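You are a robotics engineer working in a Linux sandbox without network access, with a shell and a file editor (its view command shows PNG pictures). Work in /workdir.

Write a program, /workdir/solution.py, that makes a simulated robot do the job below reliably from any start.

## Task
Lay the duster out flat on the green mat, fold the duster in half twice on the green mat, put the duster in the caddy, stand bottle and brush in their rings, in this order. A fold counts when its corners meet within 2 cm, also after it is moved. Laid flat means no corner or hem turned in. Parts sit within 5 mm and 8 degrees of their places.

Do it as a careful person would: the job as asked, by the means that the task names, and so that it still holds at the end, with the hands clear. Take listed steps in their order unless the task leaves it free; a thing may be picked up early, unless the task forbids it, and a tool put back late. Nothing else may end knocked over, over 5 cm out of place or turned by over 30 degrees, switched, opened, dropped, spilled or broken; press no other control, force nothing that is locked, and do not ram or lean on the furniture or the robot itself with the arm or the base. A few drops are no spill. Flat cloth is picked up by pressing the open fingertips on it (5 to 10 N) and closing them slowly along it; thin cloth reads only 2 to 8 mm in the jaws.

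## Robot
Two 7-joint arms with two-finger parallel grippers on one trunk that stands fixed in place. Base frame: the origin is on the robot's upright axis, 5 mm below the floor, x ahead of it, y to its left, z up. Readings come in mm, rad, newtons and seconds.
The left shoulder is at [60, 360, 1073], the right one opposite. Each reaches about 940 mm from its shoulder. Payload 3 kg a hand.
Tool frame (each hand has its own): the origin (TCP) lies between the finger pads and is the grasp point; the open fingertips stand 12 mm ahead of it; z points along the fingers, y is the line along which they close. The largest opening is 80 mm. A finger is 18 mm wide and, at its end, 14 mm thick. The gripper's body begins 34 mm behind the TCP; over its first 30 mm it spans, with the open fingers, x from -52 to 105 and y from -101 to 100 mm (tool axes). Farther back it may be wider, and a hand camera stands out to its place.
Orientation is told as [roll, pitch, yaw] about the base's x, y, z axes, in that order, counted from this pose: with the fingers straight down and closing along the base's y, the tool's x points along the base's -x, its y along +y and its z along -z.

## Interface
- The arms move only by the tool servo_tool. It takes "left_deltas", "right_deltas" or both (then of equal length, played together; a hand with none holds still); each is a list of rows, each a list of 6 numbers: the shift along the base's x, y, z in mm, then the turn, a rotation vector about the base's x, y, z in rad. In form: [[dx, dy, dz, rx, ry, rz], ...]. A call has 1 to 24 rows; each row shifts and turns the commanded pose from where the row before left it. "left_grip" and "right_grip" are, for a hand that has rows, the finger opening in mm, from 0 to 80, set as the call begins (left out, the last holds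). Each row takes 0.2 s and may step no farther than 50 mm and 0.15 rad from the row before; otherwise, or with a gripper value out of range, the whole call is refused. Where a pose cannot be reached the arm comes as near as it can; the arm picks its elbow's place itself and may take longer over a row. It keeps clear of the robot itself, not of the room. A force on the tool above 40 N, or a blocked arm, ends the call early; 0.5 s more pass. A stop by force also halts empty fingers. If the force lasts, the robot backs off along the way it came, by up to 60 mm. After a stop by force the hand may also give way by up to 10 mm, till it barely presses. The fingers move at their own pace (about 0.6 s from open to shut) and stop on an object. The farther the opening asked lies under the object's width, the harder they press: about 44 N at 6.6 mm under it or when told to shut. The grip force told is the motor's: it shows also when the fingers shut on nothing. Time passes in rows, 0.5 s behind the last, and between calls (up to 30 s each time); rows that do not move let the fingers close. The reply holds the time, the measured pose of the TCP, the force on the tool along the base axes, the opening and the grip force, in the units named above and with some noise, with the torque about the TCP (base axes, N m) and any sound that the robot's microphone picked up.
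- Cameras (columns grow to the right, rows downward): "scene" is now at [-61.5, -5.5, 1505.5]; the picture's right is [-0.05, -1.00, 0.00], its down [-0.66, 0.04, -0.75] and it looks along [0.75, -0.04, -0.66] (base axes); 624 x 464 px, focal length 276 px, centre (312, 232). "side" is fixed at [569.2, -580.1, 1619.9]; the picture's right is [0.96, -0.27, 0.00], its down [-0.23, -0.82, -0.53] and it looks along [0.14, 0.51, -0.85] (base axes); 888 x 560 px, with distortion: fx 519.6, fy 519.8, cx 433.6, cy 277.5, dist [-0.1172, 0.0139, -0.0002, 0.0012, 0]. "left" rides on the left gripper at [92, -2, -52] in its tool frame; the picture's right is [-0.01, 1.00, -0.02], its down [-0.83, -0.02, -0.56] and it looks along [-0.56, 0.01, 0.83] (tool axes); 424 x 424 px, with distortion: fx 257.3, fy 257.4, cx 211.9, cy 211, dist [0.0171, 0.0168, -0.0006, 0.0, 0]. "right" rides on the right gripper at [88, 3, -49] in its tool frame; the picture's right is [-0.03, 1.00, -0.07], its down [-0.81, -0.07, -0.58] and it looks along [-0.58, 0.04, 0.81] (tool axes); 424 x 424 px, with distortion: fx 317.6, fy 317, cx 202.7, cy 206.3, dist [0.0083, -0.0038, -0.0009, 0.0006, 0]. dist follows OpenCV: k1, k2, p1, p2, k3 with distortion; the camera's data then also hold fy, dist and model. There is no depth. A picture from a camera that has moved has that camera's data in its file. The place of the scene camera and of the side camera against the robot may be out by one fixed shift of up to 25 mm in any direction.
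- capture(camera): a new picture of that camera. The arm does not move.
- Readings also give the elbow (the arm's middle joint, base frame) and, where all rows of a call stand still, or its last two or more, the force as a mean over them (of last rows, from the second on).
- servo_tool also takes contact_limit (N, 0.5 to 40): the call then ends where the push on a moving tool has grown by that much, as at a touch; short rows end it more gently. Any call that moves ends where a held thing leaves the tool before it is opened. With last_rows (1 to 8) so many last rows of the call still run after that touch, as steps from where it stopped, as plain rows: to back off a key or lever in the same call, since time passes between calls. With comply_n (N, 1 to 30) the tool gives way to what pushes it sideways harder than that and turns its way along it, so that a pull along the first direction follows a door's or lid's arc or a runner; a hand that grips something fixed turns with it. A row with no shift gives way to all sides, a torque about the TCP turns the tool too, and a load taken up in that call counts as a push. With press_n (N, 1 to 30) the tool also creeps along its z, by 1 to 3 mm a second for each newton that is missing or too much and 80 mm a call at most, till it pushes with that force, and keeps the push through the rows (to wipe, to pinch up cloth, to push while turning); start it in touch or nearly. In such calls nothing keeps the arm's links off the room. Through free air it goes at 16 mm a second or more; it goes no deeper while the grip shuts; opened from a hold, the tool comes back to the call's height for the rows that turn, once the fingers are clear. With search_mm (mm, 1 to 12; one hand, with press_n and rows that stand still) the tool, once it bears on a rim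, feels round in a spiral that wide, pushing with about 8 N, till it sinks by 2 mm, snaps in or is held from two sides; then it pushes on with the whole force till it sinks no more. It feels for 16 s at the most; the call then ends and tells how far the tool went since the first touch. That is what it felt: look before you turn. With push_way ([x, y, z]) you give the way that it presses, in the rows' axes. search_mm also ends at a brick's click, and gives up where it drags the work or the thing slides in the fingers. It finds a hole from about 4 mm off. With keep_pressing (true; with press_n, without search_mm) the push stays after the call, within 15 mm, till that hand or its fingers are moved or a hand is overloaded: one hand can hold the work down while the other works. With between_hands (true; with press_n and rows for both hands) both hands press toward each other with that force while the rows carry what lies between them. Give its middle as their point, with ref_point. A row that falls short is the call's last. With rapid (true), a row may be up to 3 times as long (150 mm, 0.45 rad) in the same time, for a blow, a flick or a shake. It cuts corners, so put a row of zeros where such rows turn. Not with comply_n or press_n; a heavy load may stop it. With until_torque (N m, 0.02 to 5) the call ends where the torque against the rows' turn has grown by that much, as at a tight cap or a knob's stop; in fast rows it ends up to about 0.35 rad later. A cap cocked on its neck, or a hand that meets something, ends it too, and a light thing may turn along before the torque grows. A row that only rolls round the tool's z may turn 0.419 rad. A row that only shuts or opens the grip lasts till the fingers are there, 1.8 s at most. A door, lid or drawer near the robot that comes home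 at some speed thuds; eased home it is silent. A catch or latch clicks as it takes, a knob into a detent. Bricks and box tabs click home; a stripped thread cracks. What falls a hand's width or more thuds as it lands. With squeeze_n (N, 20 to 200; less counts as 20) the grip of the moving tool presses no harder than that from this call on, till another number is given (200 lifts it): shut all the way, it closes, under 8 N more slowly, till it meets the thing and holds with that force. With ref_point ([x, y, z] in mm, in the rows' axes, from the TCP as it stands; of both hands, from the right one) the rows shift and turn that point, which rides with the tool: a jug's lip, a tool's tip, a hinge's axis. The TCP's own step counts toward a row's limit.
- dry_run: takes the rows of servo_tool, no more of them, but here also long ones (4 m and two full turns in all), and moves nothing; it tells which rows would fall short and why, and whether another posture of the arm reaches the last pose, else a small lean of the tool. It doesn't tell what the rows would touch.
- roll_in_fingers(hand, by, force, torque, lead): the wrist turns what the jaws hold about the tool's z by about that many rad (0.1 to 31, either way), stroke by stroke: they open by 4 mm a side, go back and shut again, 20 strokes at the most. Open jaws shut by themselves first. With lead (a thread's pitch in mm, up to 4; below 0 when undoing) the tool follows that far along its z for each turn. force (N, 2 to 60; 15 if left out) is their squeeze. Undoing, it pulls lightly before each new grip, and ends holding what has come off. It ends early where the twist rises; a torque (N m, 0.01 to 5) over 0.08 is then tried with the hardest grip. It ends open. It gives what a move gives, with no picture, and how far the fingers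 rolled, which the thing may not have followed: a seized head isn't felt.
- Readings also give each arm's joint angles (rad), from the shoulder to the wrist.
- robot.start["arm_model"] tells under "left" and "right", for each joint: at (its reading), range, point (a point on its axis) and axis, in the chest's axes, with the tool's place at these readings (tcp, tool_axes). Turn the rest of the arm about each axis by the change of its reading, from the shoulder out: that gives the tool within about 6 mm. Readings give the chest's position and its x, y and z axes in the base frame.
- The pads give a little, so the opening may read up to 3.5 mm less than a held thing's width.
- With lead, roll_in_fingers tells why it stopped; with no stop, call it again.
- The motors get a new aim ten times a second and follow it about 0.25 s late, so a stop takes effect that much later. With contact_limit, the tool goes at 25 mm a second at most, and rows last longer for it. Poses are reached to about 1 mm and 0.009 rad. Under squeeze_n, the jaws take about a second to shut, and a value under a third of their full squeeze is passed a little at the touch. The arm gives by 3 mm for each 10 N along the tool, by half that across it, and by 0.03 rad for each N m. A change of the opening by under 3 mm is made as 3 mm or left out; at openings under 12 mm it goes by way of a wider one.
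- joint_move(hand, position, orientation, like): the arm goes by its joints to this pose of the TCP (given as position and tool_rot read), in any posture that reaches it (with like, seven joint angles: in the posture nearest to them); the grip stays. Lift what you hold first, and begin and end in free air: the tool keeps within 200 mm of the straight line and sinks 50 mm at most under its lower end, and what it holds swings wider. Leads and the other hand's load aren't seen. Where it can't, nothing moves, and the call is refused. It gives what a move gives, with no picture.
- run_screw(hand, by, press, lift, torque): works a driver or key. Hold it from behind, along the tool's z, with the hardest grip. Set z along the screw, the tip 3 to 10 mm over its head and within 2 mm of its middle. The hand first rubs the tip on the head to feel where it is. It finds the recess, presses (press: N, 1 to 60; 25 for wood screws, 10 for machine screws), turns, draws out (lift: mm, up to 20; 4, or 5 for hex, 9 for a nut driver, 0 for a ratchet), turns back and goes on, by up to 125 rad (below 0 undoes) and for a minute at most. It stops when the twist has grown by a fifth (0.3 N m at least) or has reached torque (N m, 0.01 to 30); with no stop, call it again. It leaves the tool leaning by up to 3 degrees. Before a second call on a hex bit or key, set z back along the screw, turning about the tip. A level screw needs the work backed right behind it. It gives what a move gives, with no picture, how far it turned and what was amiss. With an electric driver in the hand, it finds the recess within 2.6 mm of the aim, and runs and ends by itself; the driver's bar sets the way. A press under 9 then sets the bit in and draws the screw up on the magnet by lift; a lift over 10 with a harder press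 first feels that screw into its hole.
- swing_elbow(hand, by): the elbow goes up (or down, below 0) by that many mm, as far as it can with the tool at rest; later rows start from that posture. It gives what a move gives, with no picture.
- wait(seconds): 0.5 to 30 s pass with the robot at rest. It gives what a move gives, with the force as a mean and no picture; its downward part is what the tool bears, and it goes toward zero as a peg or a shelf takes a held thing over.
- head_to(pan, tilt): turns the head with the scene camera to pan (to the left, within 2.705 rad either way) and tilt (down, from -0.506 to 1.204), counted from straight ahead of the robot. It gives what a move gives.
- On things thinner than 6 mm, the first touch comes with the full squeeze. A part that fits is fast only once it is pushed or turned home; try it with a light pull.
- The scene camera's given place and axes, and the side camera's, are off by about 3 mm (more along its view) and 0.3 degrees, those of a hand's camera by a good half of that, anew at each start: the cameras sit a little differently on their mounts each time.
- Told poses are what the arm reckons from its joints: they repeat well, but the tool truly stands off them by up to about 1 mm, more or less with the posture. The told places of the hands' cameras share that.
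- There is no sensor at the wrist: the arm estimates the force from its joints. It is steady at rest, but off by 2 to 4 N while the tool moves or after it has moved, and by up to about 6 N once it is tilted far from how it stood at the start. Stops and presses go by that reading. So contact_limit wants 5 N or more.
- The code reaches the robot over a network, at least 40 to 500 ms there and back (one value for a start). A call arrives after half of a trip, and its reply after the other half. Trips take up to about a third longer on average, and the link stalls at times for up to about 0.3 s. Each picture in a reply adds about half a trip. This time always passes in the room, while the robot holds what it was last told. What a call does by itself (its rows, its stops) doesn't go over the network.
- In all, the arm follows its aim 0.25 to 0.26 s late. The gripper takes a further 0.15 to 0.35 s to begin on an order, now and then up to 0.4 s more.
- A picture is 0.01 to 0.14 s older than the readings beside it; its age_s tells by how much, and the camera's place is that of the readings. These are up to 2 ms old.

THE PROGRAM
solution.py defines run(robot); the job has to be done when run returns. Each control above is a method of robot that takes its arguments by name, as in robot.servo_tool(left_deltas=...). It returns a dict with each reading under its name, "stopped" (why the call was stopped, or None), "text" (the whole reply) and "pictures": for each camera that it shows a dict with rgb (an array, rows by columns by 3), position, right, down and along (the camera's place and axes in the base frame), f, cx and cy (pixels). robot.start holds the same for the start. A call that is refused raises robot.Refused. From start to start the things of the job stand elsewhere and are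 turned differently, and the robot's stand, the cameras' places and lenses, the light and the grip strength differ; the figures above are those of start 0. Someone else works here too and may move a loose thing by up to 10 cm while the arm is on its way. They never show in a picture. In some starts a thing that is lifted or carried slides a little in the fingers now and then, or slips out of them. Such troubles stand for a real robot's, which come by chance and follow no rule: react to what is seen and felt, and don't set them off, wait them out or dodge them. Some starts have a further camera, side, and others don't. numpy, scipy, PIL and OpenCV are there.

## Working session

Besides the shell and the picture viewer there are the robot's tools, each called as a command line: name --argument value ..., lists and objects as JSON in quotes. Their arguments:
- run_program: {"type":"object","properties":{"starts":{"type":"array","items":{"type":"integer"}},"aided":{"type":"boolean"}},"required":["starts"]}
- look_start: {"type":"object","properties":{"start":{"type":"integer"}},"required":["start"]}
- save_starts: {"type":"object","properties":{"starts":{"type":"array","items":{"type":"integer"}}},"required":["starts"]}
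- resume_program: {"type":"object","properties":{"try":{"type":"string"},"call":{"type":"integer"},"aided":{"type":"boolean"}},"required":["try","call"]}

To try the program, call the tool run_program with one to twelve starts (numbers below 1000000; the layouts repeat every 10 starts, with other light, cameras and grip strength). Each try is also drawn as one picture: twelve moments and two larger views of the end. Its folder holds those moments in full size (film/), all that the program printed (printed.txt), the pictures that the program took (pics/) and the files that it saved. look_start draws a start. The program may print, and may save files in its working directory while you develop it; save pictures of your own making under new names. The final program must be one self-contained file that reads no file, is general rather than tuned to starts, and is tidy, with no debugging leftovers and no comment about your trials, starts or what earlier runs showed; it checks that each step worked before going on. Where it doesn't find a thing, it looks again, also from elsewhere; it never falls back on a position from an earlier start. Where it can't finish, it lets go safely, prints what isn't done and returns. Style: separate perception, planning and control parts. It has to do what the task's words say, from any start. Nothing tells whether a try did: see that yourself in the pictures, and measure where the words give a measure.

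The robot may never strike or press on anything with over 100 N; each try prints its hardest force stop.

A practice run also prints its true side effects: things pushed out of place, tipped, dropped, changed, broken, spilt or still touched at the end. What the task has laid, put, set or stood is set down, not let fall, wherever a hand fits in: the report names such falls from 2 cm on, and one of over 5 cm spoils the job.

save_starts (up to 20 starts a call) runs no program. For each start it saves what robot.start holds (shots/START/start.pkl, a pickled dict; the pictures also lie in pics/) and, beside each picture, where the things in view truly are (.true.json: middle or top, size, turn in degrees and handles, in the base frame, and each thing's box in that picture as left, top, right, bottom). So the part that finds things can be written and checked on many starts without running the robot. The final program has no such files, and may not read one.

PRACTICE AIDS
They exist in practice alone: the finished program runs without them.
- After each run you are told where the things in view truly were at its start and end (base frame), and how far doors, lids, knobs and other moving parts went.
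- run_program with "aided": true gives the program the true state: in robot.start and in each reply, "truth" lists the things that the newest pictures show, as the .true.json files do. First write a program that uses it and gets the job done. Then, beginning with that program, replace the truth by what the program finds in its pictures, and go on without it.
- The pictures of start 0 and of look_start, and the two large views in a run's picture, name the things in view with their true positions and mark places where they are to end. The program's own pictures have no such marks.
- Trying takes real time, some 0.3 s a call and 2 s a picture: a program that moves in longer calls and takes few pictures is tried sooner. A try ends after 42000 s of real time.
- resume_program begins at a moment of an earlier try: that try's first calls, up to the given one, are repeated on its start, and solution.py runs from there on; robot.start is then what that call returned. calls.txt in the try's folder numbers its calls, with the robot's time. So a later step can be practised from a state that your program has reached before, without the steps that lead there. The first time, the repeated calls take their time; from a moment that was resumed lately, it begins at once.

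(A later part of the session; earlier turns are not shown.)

run_program --starts '[160,161,162,163,164,165,166,167,168,169]' --aided true

```text
start 160: the program ran to its end; ended at 594 s after 235 calls; force stops 0; side effects: none; picture: runs/053_start160/film.png
truly, at the start (base frame, mm): duster middle [757.0, -393.0, 763.0], its own corners [[747.0, -414.0, 747.0], [868.0, -434.0, 748.0], [732.0, -291.0, 749.0], [609.0, -460.0, 749.0]], 36% lying open; green mat top [772.0, -140.0, 745.0], turned -85.0 degrees; caddy top [666.0, 158.0, 749.0], turned -84.0 degrees; caddy middle [706.0, 162.0, 765.0], turned -84.0 degrees; shelf cleaner bottle middle [794.0, 369.0, 816.0], turned -98.0 degrees; round shelf brush middle [667.0, 312.0, 793.0], turned -75.0 degrees
truly, at the end (base frame, mm): duster middle [666.0, 158.0, 761.0], its own corners [[596.0, 75.0, 757.0], [606.0, 77.0, 752.0], [604.0, 80.0, 769.0], [592.0, 78.0, 765.0]], 26% lying open; green mat top [772.0, -140.0, 745.0], turned -85.0 degrees; caddy top [666.0, 158.0, 749.0], turned -84.0 degrees; caddy middle [706.0, 162.0, 765.0], turned -84.0 degrees; shelf cleaner bottle middle [794.0, 369.0, 816.0], turned -98.0 degrees; round shelf brush middle [667.0, 312.0, 793.0], turned -75.0 degrees

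start 161: the program ran to its end; ended at 407 s after 169 calls; force stops 0; side effects: none; picture: runs/053_start161/film.png
truly, at the start (base frame, mm): duster middle [824.0, -272.0, 763.0], its own corners [[815.0, -294.0, 745.0], [937.0, -311.0, 745.0], [765.0, -173.0, 747.0], [689.0, -323.0, 748.0]], 32% lying open; green mat top [754.0, 8.0, 742.0], turned -80.0 degrees; caddy top [721.0, 304.0, 746.0], turned -60.0 degrees; caddy middle [756.0, 324.0, 762.0], turned -60.0 degrees; shelf cleaner bottle middle [732.0, 487.0, 813.0], turned -61.0 degrees; round shelf brush middle [619.0, 444.0, 790.0], turned -88.0 degrees
truly, at the end (base frame, mm): duster middle [718.0, 303.0, 760.0], its own corners [[687.0, 197.0, 756.0], [699.0, 203.0, 749.0], [695.0, 204.0, 769.0], [691.0, 197.0, 764.0]], 25% lying open; green mat top [754.0, 8.0, 742.0], turned -80.0 degrees; caddy top [721.0, 304.0, 746.0], turned -60.0 degrees; caddy middle [756.0, 324.0, 762.0], turned -60.0 degrees; shelf cleaner bottle middle [732.0, 487.0, 813.0], turned -61.0 degrees; round shelf brush middle [619.0, 444.0, 790.0], turned -88.0 degrees
truly, parts that move: ceiling light switch turns from -7 (shut) to 7 (open) degrees: 7 at the start, 7 to 7 on the way, 7 at the end

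start 162: the program ran to its end; ended at 506 s after 201 calls; force stops 0; side effects: none; picture: runs/053_start162/film.png
truly, at the start (base frame, mm): duster middle [795.0, -375.0, 764.0], its own corners [[777.0, -391.0, 747.0], [872.0, -480.0, 748.0], [825.0, -267.0, 749.0], [646.0, -338.0, 750.0]], 34% lying open; green mat top [766.0, -156.0, 745.0], turned -94.0 degrees; caddy top [714.0, 167.0, 749.0], turned -95.0 degrees; caddy middle [754.0, 163.0, 765.0], turned -95.0 degrees; shelf cleaner bottle middle [860.0, 314.0, 816.0], turned -81.0 degrees; round shelf brush middle [728.0, 339.0, 793.0], turned -88.0 degrees
truly, at the end (base frame, mm): duster middle [710.0, 170.0, 761.0], its own corners [[630.0, 116.0, 758.0], [630.0, 100.0, 752.0], [635.0, 102.0, 768.0], [630.0, 99.0, 763.0]], 24% lying open; green mat top [766.0, -156.0, 745.0], turned -94.0 degrees; caddy top [714.0, 167.0, 749.0], turned -95.0 degrees; caddy middle [754.0, 163.0, 765.0], turned -95.0 degrees; shelf cleaner bottle middle [860.0, 314.0, 816.0], turned -81.0 degrees; round shelf brush middle [728.0, 339.0, 793.0], turned -88.0 degrees; shelf light switch middle [598.0, -751.0, 1148.0], turned to 7.0 degrees (shut -7.0, open 7.0); ceiling light switch middle [625.0, -753.0, 1148.0], turned to 7.0 degrees (shut -7.0, open 7.0)
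truly, parts that move: shelf light switch turns from -7 (shut) to 7 (open) degrees: 7 at the start, 7 to 7 on the way, 7 at the end; ceiling light switch turns from -7 (shut) to 7 (open) degrees: 7 at the start, 7 to 7 on the way, 7 at the end

start 163: the program ran to its end; ended at 464 s after 191 calls; force stops 0; side effects: none; picture: runs/053_start163/film.png
truly, at the start (base frame, mm): duster middle [597.0, -685.0, 766.0], its own corners [[579.0, -695.0, 751.0], [664.0, -781.0, 749.0], [639.0, -544.0, 752.0], [443.0, -654.0, 751.0]], 34% lying open; green mat top [666.0, -400.0, 747.0], turned -98.0 degrees; caddy top [678.0, -126.0, 751.0], turned -76.0 degrees; caddy middle [716.0, -116.0, 767.0], turned -76.0 degrees; shelf cleaner bottle middle [786.0, 93.0, 818.0], turned -71.0 degrees; round shelf brush middle [681.0, 102.0, 795.0], turned -79.0 degrees
truly, at the end (base frame, mm): duster middle [676.0, -134.0, 764.0], its own corners [[593.0, -82.0, 754.0], [596.0, -95.0, 753.0], [590.0, -70.0, 763.0], [580.0, -69.0, 755.0]], 26% lying open; green mat top [666.0, -400.0, 747.0], turned -98.0 degrees; caddy top [678.0, -126.0, 751.0], turned -76.0 degrees; caddy middle [716.0, -116.0, 767.0], turned -76.0 degrees; shelf cleaner bottle middle [786.0, 93.0, 818.0], turned -71.0 degrees; round shelf brush middle [681.0, 102.0, 795.0], turned -79.0 degrees
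truly, parts that move: ceiling light switch turns from -7 (shut) to 7 (open) degrees: 7 at the start, 7 to 7 on the way, 7 at the end; shelf light switch turns from -7 (shut) to 7 (open) degrees: 7 at the start, 7 to 7 on the way, 7 at the end

start 164: the program ran to its end; ended at 426 s after 185 calls; force stops 0; side effects: none; picture: runs/053_start164/film.png
truly, at the start (base frame, mm): duster middle [688.0, -403.0, 756.0], its own corners [[671.0, -418.0, 742.0], [751.0, -511.0, 742.0], [724.0, -239.0, 744.0], [542.0, -360.0, 743.0]], 42% lying open; green mat top [748.0, -194.0, 739.0], turned -96.0 degrees; caddy top [718.0, 87.0, 743.0], turned -72.0 degrees; caddy middle [756.0, 99.0, 759.0], turned -72.0 degrees; shelf cleaner bottle middle [853.0, 301.0, 810.0], turned -112.0 degrees; round shelf brush middle [746.0, 310.0, 787.0], turned -135.0 degrees
truly, at the end (base frame, mm): duster middle [707.0, 90.0, 755.0], its own corners [[651.0, 1.0, 752.0], [657.0, 1.0, 746.0], [664.0, -4.0, 762.0], [650.0, -1.0, 759.0]], 26% lying open; green mat top [748.0, -194.0, 739.0], turned -96.0 degrees; caddy top [718.0, 87.0, 743.0], turned -72.0 degrees; caddy middle [756.0, 99.0, 759.0], turned -72.0 degrees; shelf cleaner bottle middle [853.0, 301.0, 810.0], turned -112.0 degrees; round shelf brush middle [746.0, 310.0, 787.0], turned -135.0 degrees; shelf light switch middle [558.0, -782.0, 1142.0], turned to 7.0 degrees (shut -7.0, open 7.0); ceiling light switch middle [585.0, -785.0, 1142.0], turned to 7.0 degrees (shut -7.0, open 7.0)
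truly, parts that move: shelf light switch turns from -7 (shut) to 7 (open) degrees: 7 at the start, 7 to 7 on the way, 7 at the end; ceiling light switch turns from -7 (shut) to 7 (open) degrees: 7 at the start, 7 to 7 on the way, 7 at the end

start 165: the program ran to its end; ended at 557 s after 255 calls; force stops 0; side effects: none; picture: runs/053_start165/film.png
truly, at the start (base frame, mm): duster middle [831.0, -393.0, 756.0], its own corners [[811.0, -406.0, 739.0], [896.0, -488.0, 739.0], [844.0, -273.0, 741.0], [685.0, -360.0, 741.0]], 33% lying open; green mat top [770.0, -208.0, 736.0], turned -89.0 degrees; caddy top [757.0, 81.0, 740.0], turned -79.0 degrees; caddy middle [796.0, 88.0, 756.0], turned -79.0 degrees; shelf cleaner bottle middle [813.0, 277.0, 807.0], turned -110.0 degrees; round shelf brush middle [689.0, 265.0, 784.0], turned -75.0 degrees
truly, at the end (base frame, mm): duster middle [756.0, 83.0, 753.0], its own corners [[690.0, -2.0, 749.0], [700.0, -10.0, 743.0], [704.0, 1.0, 762.0], [695.0, -2.0, 758.0]], 25% lying open; green mat top [770.0, -208.0, 736.0], turned -89.0 degrees; caddy top [757.0, 81.0, 740.0], turned -79.0 degrees; caddy middle [796.0, 88.0, 756.0], turned -79.0 degrees; shelf cleaner bottle middle [813.0, 277.0, 807.0], turned -110.0 degrees; round shelf brush middle [689.0, 265.0, 784.0], turned -75.0 degrees

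start 166: the program ran to its end; ended at 446 s after 204 calls; force stops 0; side effects: none; picture: runs/053_start166/film.png
truly, at the start (base frame, mm): duster middle [766.0, -407.0, 751.0], its own corners [[746.0, -419.0, 734.0], [843.0, -494.0, 734.0], [769.0, -278.0, 735.0], [605.0, -402.0, 736.0]], 34% lying open; green mat top [775.0, -153.0, 731.0], turned -90.0 degrees; caddy top [710.0, 172.0, 735.0], turned -90.0 degrees; caddy middle [750.0, 172.0, 751.0], turned -90.0 degrees; shelf cleaner bottle middle [845.0, 347.0, 802.0], turned -115.0 degrees; round shelf brush middle [703.0, 339.0, 779.0], turned -67.0 degrees
truly, at the end (base frame, mm): duster middle [707.0, 170.0, 749.0], its own corners [[625.0, 102.0, 747.0], [632.0, 95.0, 738.0], [639.0, 95.0, 756.0], [627.0, 96.0, 754.0]], 26% lying open; green mat top [775.0, -153.0, 731.0], turned -90.0 degrees; caddy top [710.0, 172.0, 735.0], turned -90.0 degrees; caddy middle [750.0, 172.0, 751.0], turned -90.0 degrees; shelf cleaner bottle middle [845.0, 347.0, 802.0], turned -115.0 degrees; round shelf brush middle [703.0, 339.0, 779.0], turned -67.0 degrees

start 167: the program ran to its end; ended at 372 s after 164 calls; force stops 0; side effects: none; picture: runs/053_start167/film.png
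truly, at the start (base frame, mm): duster middle [817.0, -388.0, 759.0], its own corners [[807.0, -412.0, 742.0], [927.0, -447.0, 742.0], [790.0, -278.0, 744.0], [664.0, -430.0, 744.0]], 35% lying open; green mat top [762.0, -110.0, 740.0], turned -84.0 degrees; caddy top [655.0, 175.0, 743.0], turned -81.0 degrees; caddy middle [694.0, 181.0, 759.0], turned -81.0 degrees; shelf cleaner bottle middle [783.0, 353.0, 810.0], turned -99.0 degrees; round shelf brush middle [634.0, 378.0, 787.0], turned -112.0 degrees
truly, at the end (base frame, mm): duster middle [657.0, 181.0, 757.0], its own corners [[590.0, 95.0, 752.0], [591.0, 105.0, 746.0], [603.0, 100.0, 765.0], [591.0, 98.0, 760.0]], 24% lying open; green mat top [762.0, -110.0, 740.0], turned -84.0 degrees; caddy top [655.0, 175.0, 743.0], turned -81.0 degrees; caddy middle [694.0, 181.0, 759.0], turned -81.0 degrees; shelf cleaner bottle middle [783.0, 353.0, 810.0], turned -99.0 degrees; round shelf brush middle [634.0, 378.0, 787.0], turned -112.0 degrees; shelf light switch middle [700.0, -725.0, 1142.0], turned to 7.0 degrees (shut -7.0, open 7.0)
truly, parts that move: shelf light switch turns from -7 (shut) to 7 (open) degrees: 7 at the start, 7 to 7 on the way, 7 at the end; ceiling light switch turns from -7 (shut) to 7 (open) degrees: 7 at the start, 7 to 7 on the way, 7 at the end

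start 168: the program ran to its end; ended at 350 s after 163 calls; force stops 0; side effects: none; picture: runs/053_start168/film.png
truly, at the start (base frame, mm): duster middle [813.0, -329.0, 762.0], its own corners [[803.0, -354.0, 745.0], [920.0, -368.0, 745.0], [783.0, -219.0, 746.0], [662.0, -387.0, 747.0]], 35% lying open; green mat top [752.0, -72.0, 742.0], turned -85.0 degrees; caddy top [723.0, 235.0, 746.0], turned -83.0 degrees; caddy middle [763.0, 240.0, 762.0], turned -83.0 degrees; shelf cleaner bottle middle [771.0, 434.0, 813.0], turned -61.0 degrees; round shelf brush middle [642.0, 387.0, 790.0], turned -78.0 degrees
truly, at the end (base frame, mm): duster middle [720.0, 234.0, 759.0], its own corners [[656.0, 145.0, 759.0], [665.0, 145.0, 749.0], [659.0, 156.0, 769.0], [653.0, 147.0, 765.0]], 25% lying open; green mat top [752.0, -72.0, 742.0], turned -85.0 degrees; caddy top [723.0, 235.0, 746.0], turned -83.0 degrees; caddy middle [763.0, 240.0, 762.0], turned -83.0 degrees; shelf cleaner bottle middle [771.0, 434.0, 813.0], turned -61.0 degrees; round shelf brush middle [642.0, 387.0, 790.0], turned -78.0 degrees

start 169: the program ran to its end; ended at 417 s after 187 calls; force stops 0; side effects: none; picture: runs/053_start169/film.png
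truly, at the start (base frame, mm): duster middle [689.0, -484.0, 767.0], its own corners [[679.0, -502.0, 752.0], [801.0, -534.0, 752.0], [644.0, -389.0, 752.0], [542.0, -527.0, 754.0]], 34% lying open; green mat top [719.0, -251.0, 749.0], turned -100.0 degrees; caddy top [740.0, 66.0, 753.0], turned -107.0 degrees; caddy middle [778.0, 54.0, 769.0], turned -107.0 degrees; shelf cleaner bottle middle [866.0, 224.0, 820.0], turned -104.0 degrees; round shelf brush middle [769.0, 231.0, 797.0], turned -86.0 degrees
truly, at the end (base frame, mm): duster middle [743.0, 70.0, 768.0], its own corners [[649.0, 22.0, 762.0], [656.0, 21.0, 756.0], [661.0, 18.0, 776.0], [653.0, 22.0, 770.0]], 23% lying open; green mat top [719.0, -251.0, 749.0], turned -100.0 degrees; caddy top [740.0, 66.0, 753.0], turned -107.0 degrees; caddy middle [778.0, 54.0, 769.0], turned -107.0 degrees; shelf cleaner bottle middle [866.0, 224.0, 820.0], turned -104.0 degrees; round shelf brush middle [769.0, 231.0, 797.0], turned -86.0 degrees; shelf light switch middle [492.0, -825.0, 1152.0], turned to 7.0 degrees (shut -7.0, open 7.0)
truly, parts that move: shelf light switch turns from -7 (shut) to 7 (open) degrees: 7 at the start, 7 to 7 on the way, 7 at the end; ceiling light switch turns from -7 (shut) to 7 (open) degrees: 7 at the start, 7 to 7 on the way, 7 at the end
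```

```bash
cd /workdir; python dev/dec.py 053; grep -c "at edge" runs/053_*/log.txt | cut -d: -f2 | xargs; grep -h "early touch\|SETBACK\|FAILURE\|Error" runs/053_*/log.txt | cut -c1-100
```

```text
160 r z29 d1.9 s-0.2 held +12,+22 err +5 miss +5,+6 drag +4,+1 t-x +24 gap +4,-7,+6
160 l z28 d1.5 s+0.0 held +8,+25 err +4 miss +2,-8 drag +3,-1 t-x +31 gap +5,-2,+12
161 r z28 d1.9 s-0.2 held +11,+27 err +5 miss -0,+6 drag +3,-0 t-x +21 gap +1,-10,+16
161 l z28 d1.9 s+0.0 held +11,+20 err +4 miss +2,-2 drag +0,+1 t-x +25 gap +7,-12,+9
162 r z29 d1.9 s-0.2 held +3,+23 err +3 miss -2,+6 drag +0,+1 t-x +15 gap -7,-4,+12
162 l z28 d1.5 s-0.0 held +10,+22 err +4 miss -0,-2 drag +2,+0 t-x +30 gap +3,-7,+9
163 r z29 d1.9 s+0.2 held +11,+28 err +5 miss -2,+4 drag +2,-0 t-x +20 gap +1,-13,+6
163 l z46 d1.3 s-0.2 held +14,+23 err +5 miss -2,-6 drag +0,+0 t-x +41 gap +6,-10,+11
164 r z28 d1.9 s-0.2 held -0,+25 err +8 miss +9,+22 drag +0,+2 t-x +8 gap -3,-9,+16
164 l z28 d1.5 s+0.0 held +6,+31 err +0 miss -1,+16 drag +4,+0 t-x +30 gap -5,-6,+10
165 r z29 d1.9 s+0.4 held +5,+27 err +3 miss +4,+3 drag +4,+1 t-x +20 gap -2,-7,+6
165 l z37 d1.3 s+0.0 held +10,+24 err +5 miss +1,+4 drag +0,+0 t-x +36 gap +3,-10,+9
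166 r z27 d1.9 s-0.2 held +14,+28 err +4 miss -3,+7 drag +5,+3 t-x +23 gap -4,-7,+21
166 l z28 d1.5 s+0.0 held +15,+19 err +5 miss -6,-0 drag +0,+0 t-x +28 gap +0,-9,+9
167 r z29 d1.9 s-0.2 held +14,+20 err +9 miss +4,+8 drag +3,+0 t-x +26 gap +11,-7,+7
167 l z28 d1.7 s+0.0 held +10,+27 err +3 miss +1,+0 drag +0,+1 t-x +26 gap +2,-2,+9
168 r z28 d1.9 s-0.2 held +11,+28 err +2 miss -1,+7 drag +1,+0 t-x +21 gap +1,-5,+20
168 l z28 d1.7 s+0.0 held +16,+28 err +6 miss -2,+2 drag +0,+1 t-x +30 gap +8,-8,+10
169 r z28 d1.9 s-0.2 held +7,+26 err +5 miss -0,+10 drag +0,+0 t-x +22 gap +4,-10,+6
169 l z36 d1.3 s+0.0 held +8,+25 err +3 miss +2,+2 drag -0,+0 t-x +36 gap +2,-7,+7
mean +10,+25,+4,+0,+4,+2,+0,+26,+2,-8,+11
sd [4.  3.1 1.8 3.1 6.6 1.8 0.9 7.3 4.5 2.9 4.4]
160 z42 d1.9 s-0.2 held +15,+48 err +7,-6 miss +5,-10 drag +7,-0 t-x +22,+56 | +7,+4 +16,-0 +7,-2 =16/19
161 z41 d1.5 s-0.2 held +17,+53 err -3,-2 miss -8,-17 drag +13,+2 t-x +50,+50 | +12,+0 +15,+3 +12,-1 =16/22
162 z41 d1.9 s-0.2 held +12,+54 err +1,+6 miss -4,-10 drag +3,+0 t-x +20,+61 | +4,-7 +4,+10 +3,+5 =17/18
163 z42 d1.9 s-0.2 held +16,+50 err +11,+1 miss +10,-12 drag +7,-1 t-x +32,+56 | +11,-0 +27,+8 +27,+3 =28/28
164 z42 d1.9 s-0.2 held +18,+55 err +0,+1 miss -2,-5 drag +6,+1 t-x +28,+61 | +8,-1 +13,+0 +7,+8 =13/18
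165 z43 d1.9 s-0.2 held +11,+47 err +5,+3 miss +8,-0 drag +13,+0 t-x +24,+57 | +8,-4 +8,-1 +1,-2 =9/18
166 z41 d1.9 s-0.2 held +16,+48 err +3,+4 miss -0,-4 drag +20,+2 t-x +34,+57 | +6,-3 +6,+2 -4,+4 =12/19
167 z42 d1.7 s-0.2 held +10,+48 err +4,+0 miss +5,-14 drag +16,+0 t-x +29,+53 | +9,+11 +9,+11 -2,+7 =14/19
168 z43 d1.7 s-0.2 held +20,+48 err +0,-1 miss -10,-6 drag +11,+1 t-x +43,+51 | +7,+3 +16,+0 +12,-9 =16/24
169 z41 d1.9 s-0.2 held +11,+47 err +6,-1 miss +9,-11 drag +13,-0 t-x +26,+54 | +10,+2 +11,+1 +8,-0 =11/20
mean +15,+50,+3,+0,+1,-9,+11,+0,+31,+55,+8,+1,+12,+4,+7,+1
sd [3.1 2.8 3.7 3.1 6.7 4.7 5.  0.8 9.  3.5 2.3 4.5 6.3 4.2 8.3 4.8]
160 edge -1,-1,-3,+5,-4,+6 stow +4,-3,+1,-7,-1,-7 | bay +10,+1 +14,-2 +2,-3 =14/19 off +0,+0 -0.00
161 edge +0,+3,-1,+4,-4,+6 stow +1,-4,-5,-6,-6,-8 | bay +13,-1 +10,+1 +3,-3 =13/20 off -3,+1 +0.02
162 edge +1,+1,+2,+1,-1,+5 stow -3,-11,-6,-11,-7,-12 | bay +1,-16 -0,+1 -5,-2 =17/18 off -4,+3 -0.01
163 edge -4,-3,-0,+1,-1,+4 stow +6,+3,+2,+1,-1,-6 | bay +13,+0 +29,+10 +26,+0 =31/31 off -4,-7 -0.02
164 edge +2,+2,+1,+5,-2,+6 stow -5,-3,-7,-5,-10,-8 | bay +6,-2 +7,+0 -5,+7 =14/18 off -10,+6 -0.07
165 edge +0,+2,+1,+5,-2,+6 stow -0,-8,-5,-13,-5,-14 | bay +8,-10 +3,-9 -6,-10 =14/22 off -1,+2 -0.01
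166 edge +2,+1,+0,+1,-1,+3 stow -1,-5,-1,-4,-1,-7 | bay +7,-7 +5,-1 -7,-0 =16/19 off -3,-2 +0.00
167 edge +0,-1,+1,+0,-2,+3 stow -6,-0,-9,-4,-8,-3 | bay +2,+10 +1,+7 -11,+6 =14/23 off +3,+6 -0.01
168 edge +3,+1,-1,+3,-2,+4 stow -1,-5,-3,-8,-5,-8 | bay +9,-1 +12,-4 +4,-12 =13/24 off -3,-1 +0.00
169 edge +0,+2,-1,+4,-2,+7 stow -3,-3,-7,-5,-12,-5 | bay +7,+1 +3,-0 -6,+2 =13/21 off +2,+5 -0.01
mean -0,-3,-4,-3,-8,-3,+8,-2,+8,+0,-1,-2
sd [2.7 2.8 2.8 3.3 3.7 2.9 3.8 6.6 8.1 5.  9.9 5.8]
3 2 4 3 3 3 3 3 2 4
[ 574/377.7] SETBACK the jaws missed the hem
```

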